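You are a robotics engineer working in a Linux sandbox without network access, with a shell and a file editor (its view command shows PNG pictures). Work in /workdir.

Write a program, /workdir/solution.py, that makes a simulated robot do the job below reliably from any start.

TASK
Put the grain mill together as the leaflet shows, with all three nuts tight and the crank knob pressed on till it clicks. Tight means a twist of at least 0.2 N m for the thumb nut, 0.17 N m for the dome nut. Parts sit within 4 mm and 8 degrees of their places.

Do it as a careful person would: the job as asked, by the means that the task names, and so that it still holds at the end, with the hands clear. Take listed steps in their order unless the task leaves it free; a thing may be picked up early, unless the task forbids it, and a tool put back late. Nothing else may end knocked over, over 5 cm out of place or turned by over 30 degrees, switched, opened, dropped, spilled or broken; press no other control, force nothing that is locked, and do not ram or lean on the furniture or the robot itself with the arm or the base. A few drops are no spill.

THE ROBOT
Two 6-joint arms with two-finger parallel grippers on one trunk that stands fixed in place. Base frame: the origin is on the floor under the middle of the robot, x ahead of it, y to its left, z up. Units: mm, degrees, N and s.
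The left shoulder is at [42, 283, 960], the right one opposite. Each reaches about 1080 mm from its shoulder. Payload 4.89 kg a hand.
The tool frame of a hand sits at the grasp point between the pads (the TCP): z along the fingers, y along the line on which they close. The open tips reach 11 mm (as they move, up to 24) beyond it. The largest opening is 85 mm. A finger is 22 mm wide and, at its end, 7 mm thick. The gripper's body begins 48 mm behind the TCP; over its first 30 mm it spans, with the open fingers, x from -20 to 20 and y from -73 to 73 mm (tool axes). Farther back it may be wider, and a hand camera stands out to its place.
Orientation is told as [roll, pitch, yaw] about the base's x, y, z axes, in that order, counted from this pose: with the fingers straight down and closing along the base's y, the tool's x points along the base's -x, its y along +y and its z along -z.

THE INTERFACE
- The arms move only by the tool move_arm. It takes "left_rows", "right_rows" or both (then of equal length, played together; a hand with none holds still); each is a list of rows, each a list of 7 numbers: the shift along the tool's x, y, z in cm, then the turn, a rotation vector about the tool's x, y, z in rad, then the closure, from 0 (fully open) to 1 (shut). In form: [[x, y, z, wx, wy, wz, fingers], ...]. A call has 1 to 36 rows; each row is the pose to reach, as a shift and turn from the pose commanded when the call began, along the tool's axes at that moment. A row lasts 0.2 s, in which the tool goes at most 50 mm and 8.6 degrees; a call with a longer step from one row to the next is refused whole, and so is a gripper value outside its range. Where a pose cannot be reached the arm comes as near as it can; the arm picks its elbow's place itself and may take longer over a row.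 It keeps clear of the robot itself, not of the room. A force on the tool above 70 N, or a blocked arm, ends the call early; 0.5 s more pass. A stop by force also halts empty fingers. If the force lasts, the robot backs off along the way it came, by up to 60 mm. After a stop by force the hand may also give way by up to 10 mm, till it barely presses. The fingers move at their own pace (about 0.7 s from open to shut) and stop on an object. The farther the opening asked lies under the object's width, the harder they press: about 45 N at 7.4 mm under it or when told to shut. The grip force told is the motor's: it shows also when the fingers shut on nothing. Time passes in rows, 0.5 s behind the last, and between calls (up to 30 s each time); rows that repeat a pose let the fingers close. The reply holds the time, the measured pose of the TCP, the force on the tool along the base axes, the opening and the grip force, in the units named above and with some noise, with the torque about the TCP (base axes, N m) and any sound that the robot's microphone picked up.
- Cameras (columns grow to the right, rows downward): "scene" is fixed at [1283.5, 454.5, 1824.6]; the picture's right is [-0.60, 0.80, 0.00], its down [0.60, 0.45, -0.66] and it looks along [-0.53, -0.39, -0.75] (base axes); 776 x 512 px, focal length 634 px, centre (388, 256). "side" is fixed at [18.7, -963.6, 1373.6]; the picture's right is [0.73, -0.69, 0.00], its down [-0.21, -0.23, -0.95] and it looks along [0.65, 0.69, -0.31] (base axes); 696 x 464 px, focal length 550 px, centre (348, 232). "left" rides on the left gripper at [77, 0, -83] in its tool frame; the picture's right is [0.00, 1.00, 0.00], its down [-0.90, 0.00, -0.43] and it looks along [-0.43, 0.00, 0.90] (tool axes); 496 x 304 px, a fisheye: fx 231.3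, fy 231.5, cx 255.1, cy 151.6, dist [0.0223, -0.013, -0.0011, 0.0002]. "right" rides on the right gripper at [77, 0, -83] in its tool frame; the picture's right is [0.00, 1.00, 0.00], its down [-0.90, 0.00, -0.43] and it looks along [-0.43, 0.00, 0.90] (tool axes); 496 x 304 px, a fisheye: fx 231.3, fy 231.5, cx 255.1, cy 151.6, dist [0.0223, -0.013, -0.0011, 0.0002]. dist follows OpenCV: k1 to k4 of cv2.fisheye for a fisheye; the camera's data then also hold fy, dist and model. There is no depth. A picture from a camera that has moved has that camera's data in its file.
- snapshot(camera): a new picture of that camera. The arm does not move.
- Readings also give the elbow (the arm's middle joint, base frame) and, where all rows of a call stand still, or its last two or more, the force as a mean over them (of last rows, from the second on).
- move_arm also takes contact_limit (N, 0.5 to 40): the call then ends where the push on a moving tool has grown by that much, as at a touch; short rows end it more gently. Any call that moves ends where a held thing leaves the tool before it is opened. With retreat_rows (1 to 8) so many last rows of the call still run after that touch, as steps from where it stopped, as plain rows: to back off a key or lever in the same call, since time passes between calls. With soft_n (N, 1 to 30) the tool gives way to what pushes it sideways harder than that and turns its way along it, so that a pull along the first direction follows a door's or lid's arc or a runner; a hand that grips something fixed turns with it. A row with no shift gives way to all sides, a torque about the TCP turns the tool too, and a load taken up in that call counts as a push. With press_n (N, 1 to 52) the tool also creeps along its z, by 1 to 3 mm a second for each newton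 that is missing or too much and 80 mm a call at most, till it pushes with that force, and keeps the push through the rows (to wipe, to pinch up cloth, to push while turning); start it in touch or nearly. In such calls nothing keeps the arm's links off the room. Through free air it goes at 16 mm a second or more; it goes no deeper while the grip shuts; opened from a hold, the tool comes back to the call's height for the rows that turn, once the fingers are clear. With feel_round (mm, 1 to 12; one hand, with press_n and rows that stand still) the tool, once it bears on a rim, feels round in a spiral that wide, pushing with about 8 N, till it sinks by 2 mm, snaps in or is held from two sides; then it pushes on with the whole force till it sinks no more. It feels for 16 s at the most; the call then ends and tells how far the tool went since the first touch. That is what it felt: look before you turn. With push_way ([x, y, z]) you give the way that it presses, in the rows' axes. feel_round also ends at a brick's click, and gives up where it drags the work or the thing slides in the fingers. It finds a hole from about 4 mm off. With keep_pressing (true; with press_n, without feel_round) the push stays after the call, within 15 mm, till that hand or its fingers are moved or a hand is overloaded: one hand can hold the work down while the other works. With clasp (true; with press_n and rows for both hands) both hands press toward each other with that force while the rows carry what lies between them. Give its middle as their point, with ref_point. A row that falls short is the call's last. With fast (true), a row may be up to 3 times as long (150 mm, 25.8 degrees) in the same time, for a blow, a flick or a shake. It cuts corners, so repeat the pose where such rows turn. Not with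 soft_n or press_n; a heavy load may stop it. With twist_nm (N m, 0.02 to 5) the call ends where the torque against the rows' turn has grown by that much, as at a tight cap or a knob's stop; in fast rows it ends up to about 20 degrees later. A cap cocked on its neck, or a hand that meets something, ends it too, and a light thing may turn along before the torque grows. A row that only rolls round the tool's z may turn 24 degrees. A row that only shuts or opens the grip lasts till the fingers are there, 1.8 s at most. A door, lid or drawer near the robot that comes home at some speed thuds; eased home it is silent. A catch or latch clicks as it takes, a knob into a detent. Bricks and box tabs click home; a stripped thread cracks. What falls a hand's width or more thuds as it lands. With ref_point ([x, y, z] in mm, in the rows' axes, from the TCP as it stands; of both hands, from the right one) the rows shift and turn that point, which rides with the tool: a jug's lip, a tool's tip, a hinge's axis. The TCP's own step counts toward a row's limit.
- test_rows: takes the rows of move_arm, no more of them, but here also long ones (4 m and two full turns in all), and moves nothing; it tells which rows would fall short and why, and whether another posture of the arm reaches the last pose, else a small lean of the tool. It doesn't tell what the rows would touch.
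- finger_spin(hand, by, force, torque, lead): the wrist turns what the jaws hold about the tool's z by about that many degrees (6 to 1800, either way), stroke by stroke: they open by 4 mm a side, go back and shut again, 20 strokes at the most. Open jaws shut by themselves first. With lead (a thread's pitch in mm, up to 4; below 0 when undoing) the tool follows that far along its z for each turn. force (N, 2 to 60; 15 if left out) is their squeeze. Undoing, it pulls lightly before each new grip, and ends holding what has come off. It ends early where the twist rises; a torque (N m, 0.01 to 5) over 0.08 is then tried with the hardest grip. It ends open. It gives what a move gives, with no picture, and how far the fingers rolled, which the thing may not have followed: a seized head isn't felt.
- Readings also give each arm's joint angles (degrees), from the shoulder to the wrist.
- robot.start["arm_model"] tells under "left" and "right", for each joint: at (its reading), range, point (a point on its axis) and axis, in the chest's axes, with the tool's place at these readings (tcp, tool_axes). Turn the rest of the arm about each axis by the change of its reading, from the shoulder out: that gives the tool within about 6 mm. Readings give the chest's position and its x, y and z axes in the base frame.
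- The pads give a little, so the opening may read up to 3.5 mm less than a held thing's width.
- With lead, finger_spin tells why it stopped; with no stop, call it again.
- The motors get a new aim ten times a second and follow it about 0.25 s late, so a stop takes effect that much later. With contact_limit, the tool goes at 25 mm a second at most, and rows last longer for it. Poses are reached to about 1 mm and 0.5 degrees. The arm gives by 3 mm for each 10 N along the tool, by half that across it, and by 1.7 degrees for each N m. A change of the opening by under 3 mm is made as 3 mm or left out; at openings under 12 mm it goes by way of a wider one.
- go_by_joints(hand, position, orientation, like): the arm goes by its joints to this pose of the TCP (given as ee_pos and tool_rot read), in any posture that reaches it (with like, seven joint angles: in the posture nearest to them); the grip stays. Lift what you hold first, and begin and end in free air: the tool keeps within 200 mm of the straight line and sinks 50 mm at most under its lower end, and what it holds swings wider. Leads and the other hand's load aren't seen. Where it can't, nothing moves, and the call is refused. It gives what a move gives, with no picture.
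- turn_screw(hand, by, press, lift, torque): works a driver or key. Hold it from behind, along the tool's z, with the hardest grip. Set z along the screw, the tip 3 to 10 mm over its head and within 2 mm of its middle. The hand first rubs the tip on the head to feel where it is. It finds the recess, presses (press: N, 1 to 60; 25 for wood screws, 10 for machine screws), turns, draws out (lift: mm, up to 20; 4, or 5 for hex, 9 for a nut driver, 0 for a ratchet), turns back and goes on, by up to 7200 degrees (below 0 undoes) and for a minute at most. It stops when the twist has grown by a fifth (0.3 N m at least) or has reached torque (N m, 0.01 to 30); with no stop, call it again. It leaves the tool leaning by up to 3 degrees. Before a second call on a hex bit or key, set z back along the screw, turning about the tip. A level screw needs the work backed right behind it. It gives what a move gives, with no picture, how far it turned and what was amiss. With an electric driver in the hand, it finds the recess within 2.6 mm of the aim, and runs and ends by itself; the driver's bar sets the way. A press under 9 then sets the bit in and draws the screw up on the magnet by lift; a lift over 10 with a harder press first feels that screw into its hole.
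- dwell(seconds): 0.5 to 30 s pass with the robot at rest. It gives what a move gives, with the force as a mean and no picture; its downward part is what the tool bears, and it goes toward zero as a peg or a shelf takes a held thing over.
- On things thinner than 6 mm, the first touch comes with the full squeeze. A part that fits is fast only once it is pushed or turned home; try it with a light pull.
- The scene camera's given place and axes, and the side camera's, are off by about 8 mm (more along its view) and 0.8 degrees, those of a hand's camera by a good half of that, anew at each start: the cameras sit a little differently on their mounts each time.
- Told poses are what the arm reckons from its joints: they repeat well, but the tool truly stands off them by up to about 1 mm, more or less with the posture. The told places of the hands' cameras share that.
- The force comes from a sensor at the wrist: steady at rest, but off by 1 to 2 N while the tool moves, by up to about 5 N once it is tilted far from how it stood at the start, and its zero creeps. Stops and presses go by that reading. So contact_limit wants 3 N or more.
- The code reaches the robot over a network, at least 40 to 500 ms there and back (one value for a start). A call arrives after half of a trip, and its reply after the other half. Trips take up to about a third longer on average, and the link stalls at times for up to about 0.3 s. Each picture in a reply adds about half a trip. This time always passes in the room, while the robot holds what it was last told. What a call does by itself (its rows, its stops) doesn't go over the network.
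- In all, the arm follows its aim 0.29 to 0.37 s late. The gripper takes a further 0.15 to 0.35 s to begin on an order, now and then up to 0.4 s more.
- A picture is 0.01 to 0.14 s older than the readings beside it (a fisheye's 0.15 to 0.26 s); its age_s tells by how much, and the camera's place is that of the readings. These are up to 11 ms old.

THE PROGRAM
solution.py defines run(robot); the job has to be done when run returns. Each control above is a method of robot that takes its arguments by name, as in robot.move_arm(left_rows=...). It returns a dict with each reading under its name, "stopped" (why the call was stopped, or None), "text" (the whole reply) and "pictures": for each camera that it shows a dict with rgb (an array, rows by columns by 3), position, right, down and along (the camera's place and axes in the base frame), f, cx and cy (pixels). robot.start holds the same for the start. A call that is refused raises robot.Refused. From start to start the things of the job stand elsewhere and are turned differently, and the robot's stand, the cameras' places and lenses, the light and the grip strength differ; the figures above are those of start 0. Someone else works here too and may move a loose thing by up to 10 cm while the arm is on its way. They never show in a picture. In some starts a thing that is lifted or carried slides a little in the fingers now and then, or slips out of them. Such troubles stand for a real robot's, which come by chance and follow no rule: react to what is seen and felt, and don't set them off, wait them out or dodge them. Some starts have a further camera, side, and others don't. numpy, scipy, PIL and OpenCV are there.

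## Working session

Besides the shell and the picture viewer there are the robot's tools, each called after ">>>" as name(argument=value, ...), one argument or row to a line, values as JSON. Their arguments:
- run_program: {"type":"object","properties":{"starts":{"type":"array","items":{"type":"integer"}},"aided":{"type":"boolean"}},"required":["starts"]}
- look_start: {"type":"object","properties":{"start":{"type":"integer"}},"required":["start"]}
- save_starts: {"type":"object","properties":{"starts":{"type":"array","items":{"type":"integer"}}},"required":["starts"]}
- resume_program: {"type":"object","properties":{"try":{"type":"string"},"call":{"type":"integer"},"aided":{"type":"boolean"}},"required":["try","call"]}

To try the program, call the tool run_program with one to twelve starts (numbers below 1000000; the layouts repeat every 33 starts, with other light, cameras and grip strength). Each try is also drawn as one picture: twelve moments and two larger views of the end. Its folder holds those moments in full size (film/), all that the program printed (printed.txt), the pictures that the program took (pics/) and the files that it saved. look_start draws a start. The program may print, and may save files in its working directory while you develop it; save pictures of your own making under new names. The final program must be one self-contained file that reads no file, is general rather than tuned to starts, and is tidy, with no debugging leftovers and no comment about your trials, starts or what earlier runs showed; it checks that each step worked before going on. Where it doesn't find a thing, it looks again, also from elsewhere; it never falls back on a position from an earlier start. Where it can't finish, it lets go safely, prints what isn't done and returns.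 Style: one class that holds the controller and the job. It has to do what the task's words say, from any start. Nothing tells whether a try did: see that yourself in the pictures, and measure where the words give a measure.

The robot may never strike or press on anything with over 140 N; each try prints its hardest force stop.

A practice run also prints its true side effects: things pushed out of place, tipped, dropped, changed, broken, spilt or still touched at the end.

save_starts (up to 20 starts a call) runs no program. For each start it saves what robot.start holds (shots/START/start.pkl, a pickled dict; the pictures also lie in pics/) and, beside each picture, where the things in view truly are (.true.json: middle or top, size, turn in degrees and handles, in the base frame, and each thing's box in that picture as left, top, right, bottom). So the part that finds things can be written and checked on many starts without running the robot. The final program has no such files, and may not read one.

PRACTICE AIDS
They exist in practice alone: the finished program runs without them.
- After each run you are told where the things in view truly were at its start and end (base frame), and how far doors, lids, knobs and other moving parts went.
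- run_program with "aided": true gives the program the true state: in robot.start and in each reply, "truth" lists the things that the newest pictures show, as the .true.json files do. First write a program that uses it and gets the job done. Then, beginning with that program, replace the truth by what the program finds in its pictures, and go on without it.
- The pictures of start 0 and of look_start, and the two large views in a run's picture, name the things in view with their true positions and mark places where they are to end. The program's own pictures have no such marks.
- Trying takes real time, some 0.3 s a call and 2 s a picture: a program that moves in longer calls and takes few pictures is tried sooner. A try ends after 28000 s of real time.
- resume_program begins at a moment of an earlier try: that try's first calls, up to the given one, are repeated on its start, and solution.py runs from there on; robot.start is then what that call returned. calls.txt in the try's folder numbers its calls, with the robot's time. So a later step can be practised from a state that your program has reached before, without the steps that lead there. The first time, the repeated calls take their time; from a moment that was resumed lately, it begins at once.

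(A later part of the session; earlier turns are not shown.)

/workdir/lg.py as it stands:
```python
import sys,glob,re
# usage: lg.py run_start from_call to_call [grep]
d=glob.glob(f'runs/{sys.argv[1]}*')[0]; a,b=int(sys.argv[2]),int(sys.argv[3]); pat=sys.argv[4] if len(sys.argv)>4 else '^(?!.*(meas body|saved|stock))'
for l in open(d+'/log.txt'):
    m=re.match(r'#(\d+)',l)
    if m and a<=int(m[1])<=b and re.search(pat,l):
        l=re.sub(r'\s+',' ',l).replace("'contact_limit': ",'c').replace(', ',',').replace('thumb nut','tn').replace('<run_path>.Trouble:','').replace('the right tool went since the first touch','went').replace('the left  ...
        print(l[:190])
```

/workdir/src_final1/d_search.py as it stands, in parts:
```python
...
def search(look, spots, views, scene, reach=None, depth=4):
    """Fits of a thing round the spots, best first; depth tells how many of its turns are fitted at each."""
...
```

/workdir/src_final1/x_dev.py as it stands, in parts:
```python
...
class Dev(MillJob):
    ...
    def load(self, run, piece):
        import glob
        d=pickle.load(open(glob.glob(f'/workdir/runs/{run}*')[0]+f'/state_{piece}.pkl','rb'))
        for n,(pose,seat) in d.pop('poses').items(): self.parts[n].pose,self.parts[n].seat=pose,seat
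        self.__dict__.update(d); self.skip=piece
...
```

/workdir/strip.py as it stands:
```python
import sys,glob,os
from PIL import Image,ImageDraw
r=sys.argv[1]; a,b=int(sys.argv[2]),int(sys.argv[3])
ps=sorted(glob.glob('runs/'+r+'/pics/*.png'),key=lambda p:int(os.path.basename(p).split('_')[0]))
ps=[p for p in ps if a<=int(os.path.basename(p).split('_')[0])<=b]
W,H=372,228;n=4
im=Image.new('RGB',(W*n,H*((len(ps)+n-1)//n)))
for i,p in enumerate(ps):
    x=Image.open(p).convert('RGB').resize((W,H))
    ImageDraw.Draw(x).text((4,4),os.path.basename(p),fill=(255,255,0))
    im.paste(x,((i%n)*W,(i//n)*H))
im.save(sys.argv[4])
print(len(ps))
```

>>> resume_program(
  try="043_start434",
  call=374,
)

```text
start 434: the program ran to its end; ended at 950 s after 0 calls; force stops 1, the hardest at 70 N; side effects: mill nut is still touched; picture: runs/044_start434/film.png
truly, at the start (base frame, mm): mill body middle [685.0, -23.0, 1013.0], turned 1.0 degrees; bed stone middle [563.0, 496.0, 933.0], turned -53.0 degrees; mill spring middle [725.0, -340.0, 933.0], turned -90.0 degrees; runner stone middle [568.0, 325.0, 934.0], turned 26.0 degrees; mill spindle middle [710.0, 255.0, 1011.0], turned -90.0 degrees; feed cone middle [743.0, -253.0, 934.0], turned 87.0 degrees; stone casing middle [730.0, 399.0, 948.0], turned -172.0 degrees; grain hopper middle [699.0, 546.0, 951.0], turned -103.0 degrees; mill bridge middle [650.0, -163.0, 938.0], turned 0.0 degrees; bronze bushing middle [552.0, -246.0, 932.0], turned 89.0 degrees; nylon collar middle [625.0, -340.0, 933.0], turned -90.0 degrees; mill crank middle [640.0, -220.0, 948.0], turned 0.0 degrees; flour tray middle [651.0, 150.0, 946.0], turned -90.0 degrees; thumb nut middle [603.0, -286.0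, 930.0], turned -114.0 degrees; thumb nut middle [553.0, -354.0, 930.0], turned 56.0 degrees; dome nut middle [675.0, -340.0, 933.0], turned -90.0 degrees
truly, at the end (base frame, mm): mill body middle [684.0, -19.0, 1013.0], turned -89.0 degrees; bed stone middle [684.0, -18.0, 1000.0], turned -100.0 degrees; mill spring middle [684.0, -18.0, 1000.0], turned -40.0 degrees; runner stone middle [684.0, -19.0, 1021.0], turned -10.0 degrees; mill spindle middle [684.0, -19.0, 1061.0], turned -104.0 degrees; feed cone middle [684.0, -18.0, 1043.0], turned -164.0 degrees; stone casing middle [684.0, -18.0, 1015.0], turned 159.0 degrees; grain hopper middle [685.0, -17.0, 1061.0], turned -145.0 degrees; mill bridge middle [684.0, -19.0, 1095.0], turned 91.0 degrees; bronze bushing middle [552.0, -246.0, 932.0], turned 89.0 degrees; nylon collar middle [625.0, -340.0, 933.0], turned -90.0 degrees; mill crank middle [640.0, -220.0, 948.0], turned 0.0 degrees; flour tray middle [651.0, 150.0, 946.0], turned -90.0 degrees; thumb nut middle [683.0, 43.0, 1107.0], turned -99.0 degrees; thumb nut middle [685.0, -81.0, 1107.0], turned 44.0 degrees; dome nut middle [675.0, -340.0, 933.0], turned -90.0 degrees
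time_s: 949.6
left_ee_pos: [419.3, 489.9, 1181.5]
left_tool_rot: [0.1, -0.2, -0.1]
left_force: [-0.4, 0.0, -0.6]
left_moment: [0.03, -0.07, 0.01]
left_opening: 10.8
left_grasp_force: 0.1
left_joint angles: [-32.3, -20.0, 0.0, 100.7, 80.8, 90.0, -32.5]
left_elbow: [-59.0, 336.1, 1358.8]
right_ee_pos: [685.1, -79.7, 1139.0]
right_tool_rot: [-0.4, -0.9, 29.6]
right_force: [-1.5, -1.0, 53.4]
right_still pressing with: 50
right_moment: [-0.03, 0.41, 0.22]
right_opening: 9.6
right_grasp_force: 2.2
right_joint angles: [17.8, 29.2, 0.0, 53.8, 83.9, 90.2, -11.9]
right_elbow: [255.1, -349.9, 1331.1]
right joints allow a turn about the tool's z of: [180.0, -160.0]
chest position: [-1.1, -0.0, 960.0]
chest axes: [[1.0, 0.0, 0.0013], [0.0, 1.0, -0.0001], [-0.0013, 0.0001, 1.0]]
stops so far: 1, the hardest at 70 N
```

```bash
cd /workdir && cp final_0415.py solution.py
```

```text
(no output)
```

```bash
cd /workdir && cmp solution.py final_0415.py && echo restored; cat trc.py; python3 - <<'E'
import pickle,glob,numpy as np
D=[];R=[];F=[]
for r in sorted(glob.glob('runs/04[12]_start4*')):
    fs=glob.glob(r+'/trace*.pkl')
    if not fs: print(r,'no trace'); continue
    tr=pickle.load(open(fs[0],'rb'))
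    if isinstance(tr,dict): tr=tr['trace']
    ct={int(l.split()[0]):float(l.split()[1]) for l in open(r+'/calls.txt')}
    for n,c,a,s in tr:
        if a.get('press_n')==50 and n in ct and n-1 in ct:
            h='left' if 'left_rows' in a else 'right'
            rows=np.array(a[h+'_rows']); d=round(ct[n]-ct[n-1],1)
            (R if abs(rows[:,5]).max()>0.01 else D).append(d); F.append(np.linalg.norm(s[h+'_force']))
print('press',np.unique(D,return_counts=True)); print('roll',np.unique(R,return_counts=True)); print(np.percentile(F,[0,50,95,100]))
E
python3 strip.py 043_start434 66 125 s434.png
```

```text
restored
import pickle,glob,sys
from solution import *
d=glob.glob(f'runs/{sys.argv[1]}*')[0]; a,b=int(sys.argv[2]),int(sys.argv[3])
for c,ctl,ar,s in pickle.load(open(d+'/trace.pkl','rb')):
    if a<=c<=b:
        for h in SIDE:
            if h+'_rows' in ar:
                R=np.array(ar[h+'_rows']); print(c,f"t{s['time_s']:.0f}",h[0],len(R),r1(R[-1,:3]*10),r1(np.degrees(R[-1,3:6]),0),'->',s[h+'_ee_pos'],r1(s[h+'_tool_rot'],0),'op',s[h+'_opening'],'q',r1(s[h+'_joint angles'],0),(s['stopped'] or '')[:200], Dev.extra(Record(state=s))[:200])
press (array([1.8, 1.9, 2. , 2.1, 2.3, 2.6, 2.7, 2.8, 2.9]), array([1, 1, 2, 1, 1, 1, 1, 1, 1]))
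roll (array([1.4, 1.5, 1.6, 1.7, 1.8, 1.9, 2. , 2.1, 2.2, 2.3, 2.4, 2.5, 2.6,
       2.7, 2.8, 3.2]), array([28, 56, 44, 29, 11, 19,  5,  3,  4,  3,  1,  1,  2,  2,  1,  1]))
[46.41099008 50.13102803 51.54303272 53.70782066]
16
```

View /workdir/s434.png

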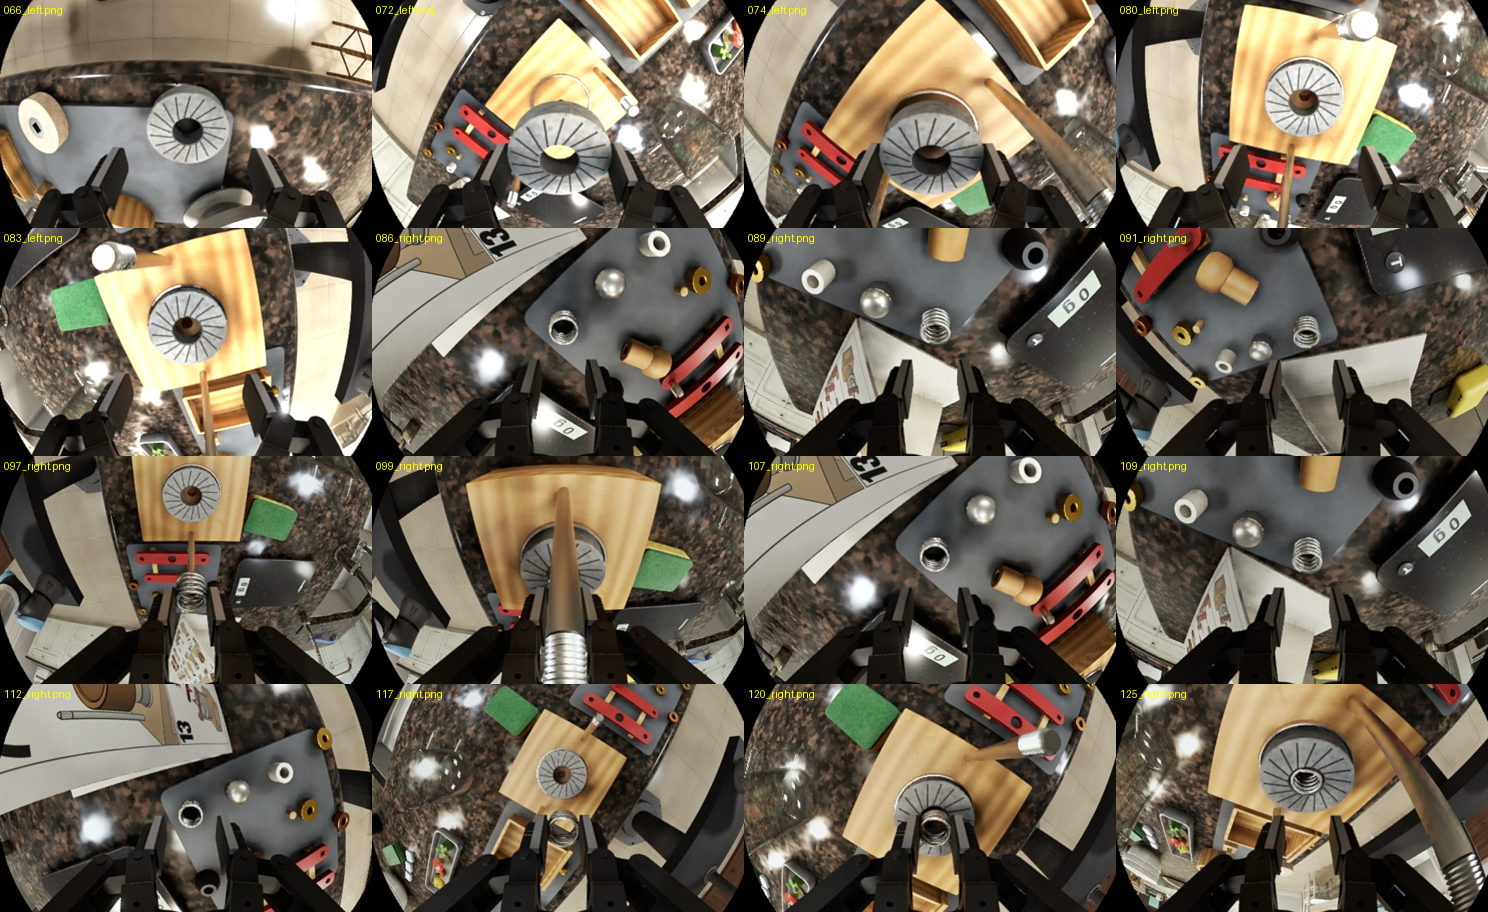

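```bash
cd /workdir && cat runs/043_start434/pics/097_right.json; echo; cat runs/043_start434/pics/099_right.json; echo; sed -n 1,135p src/e_motion.py; grep -n "def hand_balls" -B30 -A22 src/*.py | head -90
```

```text
{"position": [685.1, 48.6, 1217.5], "right": [0.9999, 0.0159, -0.0053], "down": [0.0154, -0.7604, 0.6492], "along": [0.0063, -0.6492, -0.7606], "f": 231.3, "cx": 255.1, "cy": 151.6, "fy": 231.5, "dist": [0.0223, -0.013, -0.0011, 0.0002], "model": "fisheye", "age_s": 0.208}
{"position": [684.1, 82.4, 1114.6], "right": [0.9999, 0.016, -0.0027], "down": [0.014, -0.7623, 0.6471], "along": [0.0084, -0.6471, -0.7625], "f": 231.3, "cx": 255.1, "cy": 151.6, "fy": 231.5, "dist": [0.0223, -0.013, -0.0011, 0.0002], "model": "fisheye", "age_s": 0.201}


class Trouble(Exception):
    """A step did not work out."""


class MillJob:
    """Controls the arms and works through the leaflet."""

    def __init__(self, robot):
        self.robot = robot
        self.state = robot.start
        self.closure = {hand: closure_for(self.opening(hand)) for hand in SIDE}
        self.aim = {hand: self.pose(hand) for hand in SIDE}
        self.aim_age = {hand: 1 for hand in SIDE}
        self.held = {hand: None for hand in SIDE}
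        self.trail = {hand: [] for hand in SIDE}
        self.idle_force = {hand: 0.0 for hand in SIDE}
        self.told_mount = {hand: compose(inverse(self.pose(hand)), told_eye(robot.start["pictures"][hand])) for hand in SIDE}
        self.mount = {}
        self.parts = {name: Record(name=name, kind=KINDS[kind], look=LOOKS[kind], shape=SHAPES[kind], pose=None, seat=None,
                                   lost_at=None, was_at=[], perched=False, views=[], misses=[]) for name, kind in PART_KINDS.items()}
        self.body = self.parts["body"]
        self.fixtures = {}
        self.mill_lost = False
        self.leeway = 0
        self.undone = []

    # ------------------------------------------------------------ readings and moves

    def command(self, control, **arguments):
        """Makes a call and tells why it was stopped; a held part that is gone is trouble."""
        self.state = getattr(self.robot, control)(**arguments)
        for hand, hold in self.held.items():
            if hold and self.opening(hand) < hold.width - min(hold.width / 2, 9):
                self.lose(hand)
                raise Trouble(f"the {hold.part.name} slipped out of the fingers")
        return self.state["stopped"]

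    def lose(self, hand):
        """Counts the held part as fallen, a little way back from where the hand has come to a stop."""
        hold, place = self.held[hand], self.held_pose(hand)[0]
        back = (hold.origin[0] - place) * [1, 1, 0]
        hold.part.pose, hold.part.lost_at = None, place + unit(back) * min(0.7 * np.linalg.norm(back), 110)
        hold.part.was_at, self.held[hand] = [point_of(hold.origin, hold.part.shape.centre)], None
        for each in SIDE:
            self.track_aim(each)

    def pose(self, hand):
        angles = self.state[hand + "_tool_rot"]
        return vec(*self.state[hand + "_ee_pos"]), Rotation.from_euler("xyz", angles, degrees=True).as_matrix() @ DOWN

    def opening(self, hand):
        return self.state[hand + "_opening"]

    def force(self, hand):
        return vec(*self.state[hand + "_force"])

    def wrist(self, hand):
        return arm_posture(hand, self.aim[hand]).roll

    def held_pose(self, hand):
        return compose(self.pose(hand), self.held[hand].pose)

    def track_aim(self, hand, aim=None):
        """Keeps the pose that a hand is told to hold, from which its next rows count.

        The joints stick a little, so the readings scatter round that pose and are averaged into it."""
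        position, matrix = self.pose(hand)
        if aim is None or self.miss(hand, aim) > 3:
            self.aim[hand], self.aim_age[hand] = (position, matrix), 1
            return False
        self.aim_age[hand] = min(self.aim_age[hand] + 1, 5)
        gain = 1 / self.aim_age[hand]
        self.aim[hand] = aim[0] + gain * (position - aim[0]), aim[1] @ turn(gain * turn_of(aim[1].T @ matrix))
        return True

    def play(self, paths, **options):
        """Sends each hand along its stack of poses, a row for each; tells why it was stopped."""
        done, total = 0, len(next(iter(paths.values()))[0])
        while done < total:
            rows = {}
            for hand, (positions, matrices) in paths.items():
                shift, matrix = compose(inverse(self.aim[hand]), (positions[done:done + 36], matrices[done:done + 36]))
                rows[hand] = np.column_stack([shift / 10, np.radians(turn_of(matrix)),
                                              np.full(len(shift), self.closure[hand])])
            if any(np.linalg.norm(row[0, :3]) > 4.95 or np.linalg.norm(row[0, 3:6]) > 0.149 for row in rows.values()):
                return "fell short"
            wide = np.max([np.linalg.norm(row[:, 3:6], axis=1) for row in rows.values()], axis=0) > 2.9
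            count = int(wide.argmax()) if wide.any() else len(wide)
            stopped = self.command("move_arm", **{hand + "_rows": row[:count].tolist() for hand, row in rows.items()},
                                   **options)
            done += count
            for hand, (positions, matrices) in paths.items():
                last = done - 1
                if stopped:
                    last = np.linalg.norm(positions - self.pose(hand)[0], axis=1).argmin()
                    way = unit(positions[-1] - self.aim[hand][0])
                    self.track_aim(hand, (positions[last] + way * (way @ (self.pose(hand)[0] - positions[last])),
                                          matrices[last]))
                else:
                    self.track_aim(hand, (positions[last], matrices[last]))
            if stopped:
                return stopped
        return None

    @staticmethod
    def paced(ways, rest):
        """Turns ways (positions, matrices, mm per row) into rows that start and end gently."""
        clocks = {}
        for hand, (positions, matrices, pace) in ways.items():
            angles = np.linalg.norm(turn_of(np.swapaxes(matrices[:-1], 1, 2) @ matrices[1:]), axis=1)
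            costs = np.maximum(np.linalg.norm(np.diff(positions, axis=0), axis=1) / pace, angles / 7.5)
            clocks[hand] = np.append(0, np.cumsum(costs + 1e-6))
        longest = max(clock[-1] for clock in clocks.values())
        if longest < 1:
            speeds = [1] + [0] * rest
        else:
            speeds = [0.5] + [1] * int(np.ceil(longest - 1.2)) + [0.5, 0.2] + [0] * rest
        share = np.cumsum(speeds) / np.sum(speeds)
        paths = {}
        for hand, (positions, matrices, _) in ways.items():
            place = np.interp(share * clocks[hand][-1], clocks[hand], np.arange(len(positions)))
            index = np.minimum(place.astype(int), len(positions) - 2)
            part = (place - index)[:, None]
            step = turn_of(np.swapaxes(matrices[index], 1, 2) @ matrices[index + 1])
            paths[hand] = (positions[index] + part * (positions[index + 1] - positions[index]),
                           matrices[index] @ turn(part * step))
        return paths

    def glide(self, goals, pace=25.0, rest=1, **options):
        """Moves the hands on straight lines, at pace mm per row."""
        ways = {hand: (np.array([self.aim[hand][0], goal[0]]), np.array([self.aim[hand][1], goal[1]]), pace)
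                for hand, goal in goals.items()}
        return self.play(self.paced(ways, rest), **options)
src/a_geom.py-169-def strain(matrices):
src/a_geom.py-170-    """How awkward it is to pick something up with the tool leaning so, or with one finger lower than the other."""
src/a_geom.py-171-    return (slant(matrices @ DOWN) / 40) ** 2 + (matrices[..., 2, 1] / 0.14) ** 2
src/a_geom.py-172-
src/a_geom.py-173-
src/a_geom.py-174-def backed_off(pose, distance):
src/a_geom.py-175-    """A tool pose drawn up from a grip, in the plane between the fingers."""
src/a_geom.py-176-    return pose[0] + distance * unit(UP - pose[1][:, 1] * pose[1][2, 1]), pose[1]
src/a_geom.py-177-
src/a_geom.py-178-
src/a_geom.py-179-def gripper_balls(opening):
src/a_geom.py-180-    """The gripper as balls (x, y, z, radius) in the tool frame; the first twelve are the fingertips."""
src/a_geom.py-181-    half, tip = opening / 2, tip_reach(opening)
src/a_geom.py-182-    swing = 0.585 - np.arcsin((half - 5.6) / 57.15)
src/a_geom.py-183-    corner = vec(30.6 + 32 * np.cos(swing), -83.4 + 32 * np.sin(swing))
src/a_geom.py-184-    side = [(x, half + 3.5, tip - z, 3.5) for x in (-8, 0, 8) for z in (3.2, 9)]
src/a_geom.py-185-    tips = len(side)
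src/a_geom.py-186-    side += [(x, half + 5.3, tip - z, 5.3) for x in (-6, 6) for z in (16, 24, 32)]
src/a_geom.py-187-    side += [(x, half + 14, tip - 42, 8) for x in (-6, 6)]
src/a_geom.py-188-    side += [(x, y, z, 6) for x in (-13.5, 13.5) for y, z in np.linspace((12.7, -77), (half + 7, tip - 44), 6)]
src/a_geom.py-189-    side += [(x, y, z, 9) for x in (-5, 5) for y, z in np.linspace((half + 24, tip - 52), corner, 4)]
src/a_geom.py-190-    side += [(x, y, -54, 6) for x in (-14, 14) for y in (6, 18)]
src/a_geom.py-191-    side += [(0, y, -z, 20) for y in (8, 22) for z in (68, 85, 100)]
src/a_geom.py-192-    side = np.array(side, float)
src/a_geom.py-193-    mirror = side * [1, -1, 1, 1]
src/a_geom.py-194-    body = [(0, 0, -z, 43) for z in (128, 155, 185, 215)]
src/a_geom.py-195-    body += [(-40, 0, -97, 21), (-40, 0, -112, 21), (83, 0, -100, 27), (55, 0, -118, 15)]
src/a_geom.py-196-    return np.vstack([side[:tips], mirror[:tips], side[tips:], mirror[tips:], body])
src/a_geom.py-197-
src/a_geom.py-198-
src/a_geom.py:199:def hand_balls(hand, pose, balls):
src/a_geom.py-200-    """Centres and radii of the tool's balls and the wrist's housings at these tool poses."""
src/a_geom.py-201-    centres = np.concatenate([carried(pose, balls[:, :3]), arm_posture(hand, pose).joints], -2)
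src/a_geom.py-202-    return centres, np.append(balls[:, 3], [58, 58, 58])
src/a_geom.py-203-
src/a_geom.py-204-
src/a_geom.py-205-# ---------------------------------------------------------------- obstacles
src/a_geom.py-206-
src/a_geom.py-207-def block(centre, top, half=(0, 0), yaw=0, radius=0, hollow=0):
src/a_geom.py-208-    """An upright prism that is solid below its top: a box, a disc or a ring."""
src/a_geom.py-209-    ring, wall = ((radius + hollow) / 2, (radius - hollow) / 2) if hollow else (0, radius)
src/a_geom.py-210-    return [centre[0], centre[1], np.radians(yaw), half[0], half[1], ring, wall, top]
src/a_geom.py-211-
src/a_geom.py-212-
src/a_geom.py-213-COUNTER_BLOCK = block((700, 0), COUNTER, half=(2000, 2000), radius=5)
src/a_geom.py-214-
src/a_geom.py-215-
src/a_geom.py-216-def block_offsets(blocks, centres):
src/a_geom.py-217-    """For each point and block, the level distance to the block and the height over its top."""
src/a_geom.py-218-    x, y, yaw, half_x, half_y, ring, wall, top = np.asarray(blocks, np.float32).T
src/a_geom.py-219-    centres = centres.astype(np.float32)
src/a_geom.py-220-    dx, dy = centres[..., :1] - x, centres[..., 1:2] - y
src/a_geom.py-221-    u = np.maximum(abs(dx * np.cos(yaw) + dy * np.sin(yaw)) - half_x, 0)
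```

```bash
cd /workdir && python3 - <<'E'
import pickle,glob,re,numpy as np
for f in sorted(glob.glob('runs/0[2-4]*/trace.pkl')):
    try: tr=pickle.load(open(f,'rb'))
    except Exception as e: continue
    last=0
    for n,c,a,s in tr:
        m=re.search(r'stops so far: (\d+), the hardest at (\d+)',s['text'])
        if m and int(m.group(1))>last:
            last=int(m.group(1))
            print(f.split('/')[1],n,m.group(0),{k:v for k,v in a.items() if 'rows' not in k},(s['stopped'] or '')[:110])
E
sed -n 135,215p src/e_motion.py
```

```text
034_start121 68 stops so far: 1, the hardest at 70 {} stopped in row 9 (left hand): the force on the tool passed its limit at 70 N (the readings are from after the 
037_start145 317 stops so far: 1, the hardest at 70 {'press_n': 51.0, 'push_way': [1.5474651216837332e-20, 0.0017453283658983092, 0.9999984769132878], 'keep_pressing': True} stopped in row 6 (left hand): the force on the tool passed its limit at 70 N (the readings are from after the 
040_start344 319 stops so far: 1, the hardest at 70 {'press_n': 50.2, 'push_way': [-1.6923191181459242e-07, -0.0029088779925664555, 0.9999957692054481], 'keep_pressing': True} stopped in row 6 (left hand): the force on the tool passed its limit at 70 N (the readings are from after the 
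        return self.play(self.paced(ways, rest), **options)

    def shift(self, hand, by, pace=25.0, **options):
        position, matrix = self.aim[hand]
        return self.glide({hand: (position + by, matrix)}, pace, **options)

    def miss(self, hand, goal):
        position, matrix = self.pose(hand)
        return np.linalg.norm(position - goal[0]) + np.linalg.norm(turn_of(matrix.T @ goal[1]))

    def settle(self, hand, goal):
        """Takes out what a long move leaves between a hand and its goal."""
        if self.miss(hand, goal) > 1.4:
            self.glide({hand: goal}, 10)

    def set_jaws(self, hands, opening):
        self.closure.update({hand: closure_for(opening) for hand in hands})
        self.command("move_arm", **{hand + "_rows": [[0] * 6 + [self.closure[hand]]] * 2 for hand in hands})

    def roll(self, hand, angle, step, pitch=0.0, **options):
        """Rolls the tool about its z, by step degrees a row, following a thread of this pitch."""
        angles = np.linspace(0, angle, int(abs(angle) / step) + 2)[1:]
        rows = [[0, 0, pitch * each / 3600, 0, 0, np.radians(each), self.closure[hand]] for each in angles]
        stopped = self.command("move_arm", **{hand + "_rows": rows}, **options)
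        self.track_aim(hand)
        return stopped

    def press(self, hand, force, rows, **options):
        """Pushes straight down with a steady force."""
        self.bear_along(hand, force, (np.array([self.aim[hand][0]] * rows), np.array([self.aim[hand][1]] * rows)), **options)

    def bear_along(self, hand, force, poses, **options):
        """Follows level poses while pushing straight down; the wrist's sensor reads some force in free air, too."""
        self.play({hand: poses}, press_n=float(np.clip(force + self.idle_force[hand], 1, 52)),
                  push_way=(-self.aim[hand][1].T @ UP).tolist(), **options)
        self.aim[hand] = raised(self.aim[hand], self.pose(hand)[0][2] - self.aim[hand][0][2])

    # ------------------------------------------------------------ free travel

    def blocks(self, without=()):
        """Everything that stands in the hands' way."""
        held = [hold.part.name for hold in self.held.values() if hold]
        blocks = [COUNTER_BLOCK] + [each for name, pose in self.fixtures.items() for each in part_blocks(FIXTURES[name], pose)]
        for part in self.parts.values():
            if part.pose is not None and part.name not in held and part.name not in without:
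                blocks += part_blocks(part.kind, part.pose)
        return np.array(blocks)

    def tool_balls(self, hand):
        """The gripper as it is now, and what it holds."""
        hold = self.held[hand]
        balls = gripper_balls(np.clip(self.opening(hand), 0, FULL_OPENING))
        if hold:
            return np.vstack([balls, np.column_stack([carried(hold.pose, hold.part.kind.balls[:, :3]),
                                                      hold.part.kind.balls[:, 3]])])
        return np.vstack([balls, gripper_balls(FULL_OPENING * (1 - self.closure[hand]))])

    def leg(self, hand, start, goal):
        """A way from pose to pose over everything between, upright at both ends; None if out of reach."""
        (yaw, tilt), (end_yaw, end_tilt) = split_turn(start[1] @ DOWN), split_turn(goal[1] @ DOWN)
        blocks, balls = self.blocks(), self.tool_balls(hand)
        length = np.linalg.norm((goal[0] - start[0])[:2])
        for spin in sorted(wrap(end_yaw - yaw) + vec(0, 360, -360), key=abs):
            effort = length + 2 * abs(spin) + 2 * np.linalg.norm(end_tilt - tilt)
            share = np.linspace(0, 1, int(effort / 10) + 2)
            matrices = turn(tilt + np.outer(share, end_tilt - tilt)) @ rot_z(yaw + share * spin) @ DOWN
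            positions = start[0] + np.outer(share, goal[0] - start[0])
            roll = arm_posture(hand, (positions, matrices)).roll
            if abs(np.diff(roll)).max() > 90:
                continue
            centres, radii = hand_balls(hand, (positions, matrices), balls)
            for margin in (28, 18, 10, 5):
                heights = positions[:, 2] + np.maximum(lift_needed(blocks, centres, radii + margin), 0)
                heights = (heights - effort * abs(share[:, None] - share)).max(1)
                heights = np.minimum(np.maximum.accumulate(heights), np.maximum.accumulate(heights[::-1])[::-1])
                way = np.column_stack([positions[:, :2], heights])
                if reach_margin(hand, (way, matrices)).min() > min(reach_margin(hand, start), 0) - 3:
                    pace = np.concatenate([[22], np.full(len(share) - 1, 42 if margin > 15 else 20), [22]])
                    return np.vstack([start[0], way, goal[0]]), np.concatenate([[start[1]], matrices, [goal[1]]]), pace
        return None
```

```bash
cd /workdir && python3 - <<'E'
for r,n in (('037_start145',317),('040_start344',319),('043_start434',373),('043_start434',335),('043_start434',347)):
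    ct={int(l.split()[0]):float(l.split()[1]) for l in open('runs/'+r+'/calls.txt')}
    print(r,n,[round(ct[k]-ct[k-1],1) for k in range(n-1,n+4) if k in ct and k-1 in ct])
E
grep -n "felt" runs/040_start344/log.txt | head; sed -n '/^#31[6-9] /p;/^#32[0-4] /p' runs/040_start344/log.txt | cut -c1-220; python3 lg.py 034_start121 60 72 | cut -c1-200
```

```text
037_start145 317 [2.9, 2.7, 2.5, 1.8, 1.8]
040_start344 319 [2.6, 3.0, 1.7, 2.7, 1.6]
043_start434 373 [2.6, 2.6, 2.1, 1.5, 2.1]
043_start434 335 [2.5, 2.8, 1.5, 1.5, 1.5]
043_start434 347 [2.6, 2.0, 1.5, 2.1, 2.9]
213:#324 t867   felt second thumb nut 0.21
217:#334 t886   felt second thumb nut 0.25
221:#344 t904   felt second thumb nut 0.25
225:#354 t922   felt second thumb nut 0.31
238:#380 t976   felt first thumb nut 0.26
313:#508 t1298   felt dome nut 0.26
#318 t854      l {'contact_limit': 4} [-62.6, -0.3, 224.1] F [-0.3, 0.9, 0.5] Mz 0.03 op 11.2 0.0 q 20 STOP 10 (left) 
#319 t857      l {'press_n': 50.2, 'keep_pressing': True} [-63.1, -0.2, 224.0] F [1.0, -2.0, 4.0] Mz 0.06 op 10.8 3.1 q 20 STOP 6 (left hand): the force on the tool passed its limit at 70 N (the readings are from  
#320 t859      l {'press_n': 50, 'keep_pressing': True} [-63.7, -0.0, 223.9] F [1.2, 0.8, 46.4] Mz 0.08 op 12.0 2.0 q 11  
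#321 t862      l {'press_n': 50, 'keep_pressing': True} [-62.9, 0.1, 224.0] F [-0.4, 0.8, 50.7] Mz -0.01 op 8.8 4.2 q 2  
#322 t863      l {'press_n': 50, 'keep_pressing': True} [-62.8, 0.0, 224.0] F [1.5, -1.2, 50.6] Mz 0.16 op 10.0 1.7 q -7  
#323 t865      l {'press_n': 50, 'keep_pressing': True} [-62.5, -0.2, 224.0] F [0.7, -3.5, 50.5] Mz 0.21 op 10.0 1.9 q -16  
#324 t867   felt second thumb nut 0.21
#60 t193 confirm bed stone True 2 0.55 err [0.8,-0.6,-0.2] tilt 17/18 yaw -4/139 
#62 t198 plan plan_step left -2.5 cost 2.0 play 15 tilt 17 drop 0 err [0.8,-0.1,-0.9] tilt 17/18 yaw -4/139 
#63 t202 l {c8} [-496.4,-72.6,30.8] F [1.1,0.8,1.6] Mz -0.04 op 84.8 0.1 q -40 
#67 t211 gauge SLID [0.2,0.0,6.0] [0.1,-1.3,-0.0] 0.52 err [1.1,-0.4,-3.6] tilt 1/1 yaw -44/102 
#68 t214 l {} [1.5,0.4,148.1] F [-0.1,0.8,-2.8] Mz -0.04 op 70.0 42.2 q -25 STOP 9 (left hand): the force on the tool passed its limit at 70 N (the readings are from stops so far: 1,the hard
#68 t214 !!!! CLEAR n row 9 (left hand): the force on the tool passed its limit at 70 N (the readings are from after the stop); the commanded pose is now the measured one 
#69 t219 l {} [-495.3,-60.2,33.3] F [0.6,0.2,-0.7] Mz -0.01 op 70.0 41.8 q -40 stops so far: 1,the hardest at 70 N 
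#70 t220 l {} [-499.0,-60.6,43.0] F [-0.4,1.1,-1.4] Mz -0.05 op 70.0 42.0 q -40 stops so far: 1,the hardest at 70 N 
#71 t226 l {c5} [-499.4,-60.0,2.8] F [1.0,1.0,0.7] Mz -0.04 op 70.0 41.4 q -40 stops so far: 1,the hardest at 70 N 
#72 t228 l {} [-499.5,-68.9,32.0] F [1.4,0.7,1.0] Mz -0.02 op 78.4 0.1 q -40 stops so far: 1,the hardest at 70 N 
```

```bash
cd /workdir && cmp solution.py runs/043_start435/solution.py && echo "identical to the tested file"; python3 -c "import solution; print(solution.run)"; grep -n "^import\|^from\|^class " solution.py; grep -n -i "#.*\(trial\|earlier run\|start [0-9]\|debug\|todo\|tried\)" solution.py; grep -n "open(\|pickle\|np.load\|imread\|truth" solution.py; head -12 solution.py; cat runs/043_start4*/printed.txt | sort | uniq -c
```

```text
identical to the tested file
<function run at 0x7f9198fd4c20>
2:from itertools import product
3:from types import SimpleNamespace as Record
5:import cv2
6:import numpy as np
7:from scipy.optimize import least_squares, linear_sum_assignment
8:from scipy.spatial.transform import Rotation
1151:class Trouble(Exception):
1155:class MillJob:
"""Assembles the hand grain mill with two arms, seeing through the hand cameras."""
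from itertools import product
from types import SimpleNamespace as Record

import cv2
import numpy as np
from scipy.optimize import least_squares, linear_sum_assignment
from scipy.spatial.transform import Rotation

# Units: mm, N, degrees. A pose is a pair (position, rotation matrix).
COUNTER = 915.0
MAT = COUNTER + 8
     12 The mill is put together.
      1 the bed stone slipped out of the fingers
      2 the casing is not in its seat
      1 the crank slipped out of the fingers
      1 the dome nut slipped out of the fingers
      2 the grip on the runner stone missed
      1 the second thumb nut slipped out of the fingers
      1 the spring has slid in the fingers
      1 the tray slipped out of the fingers
```

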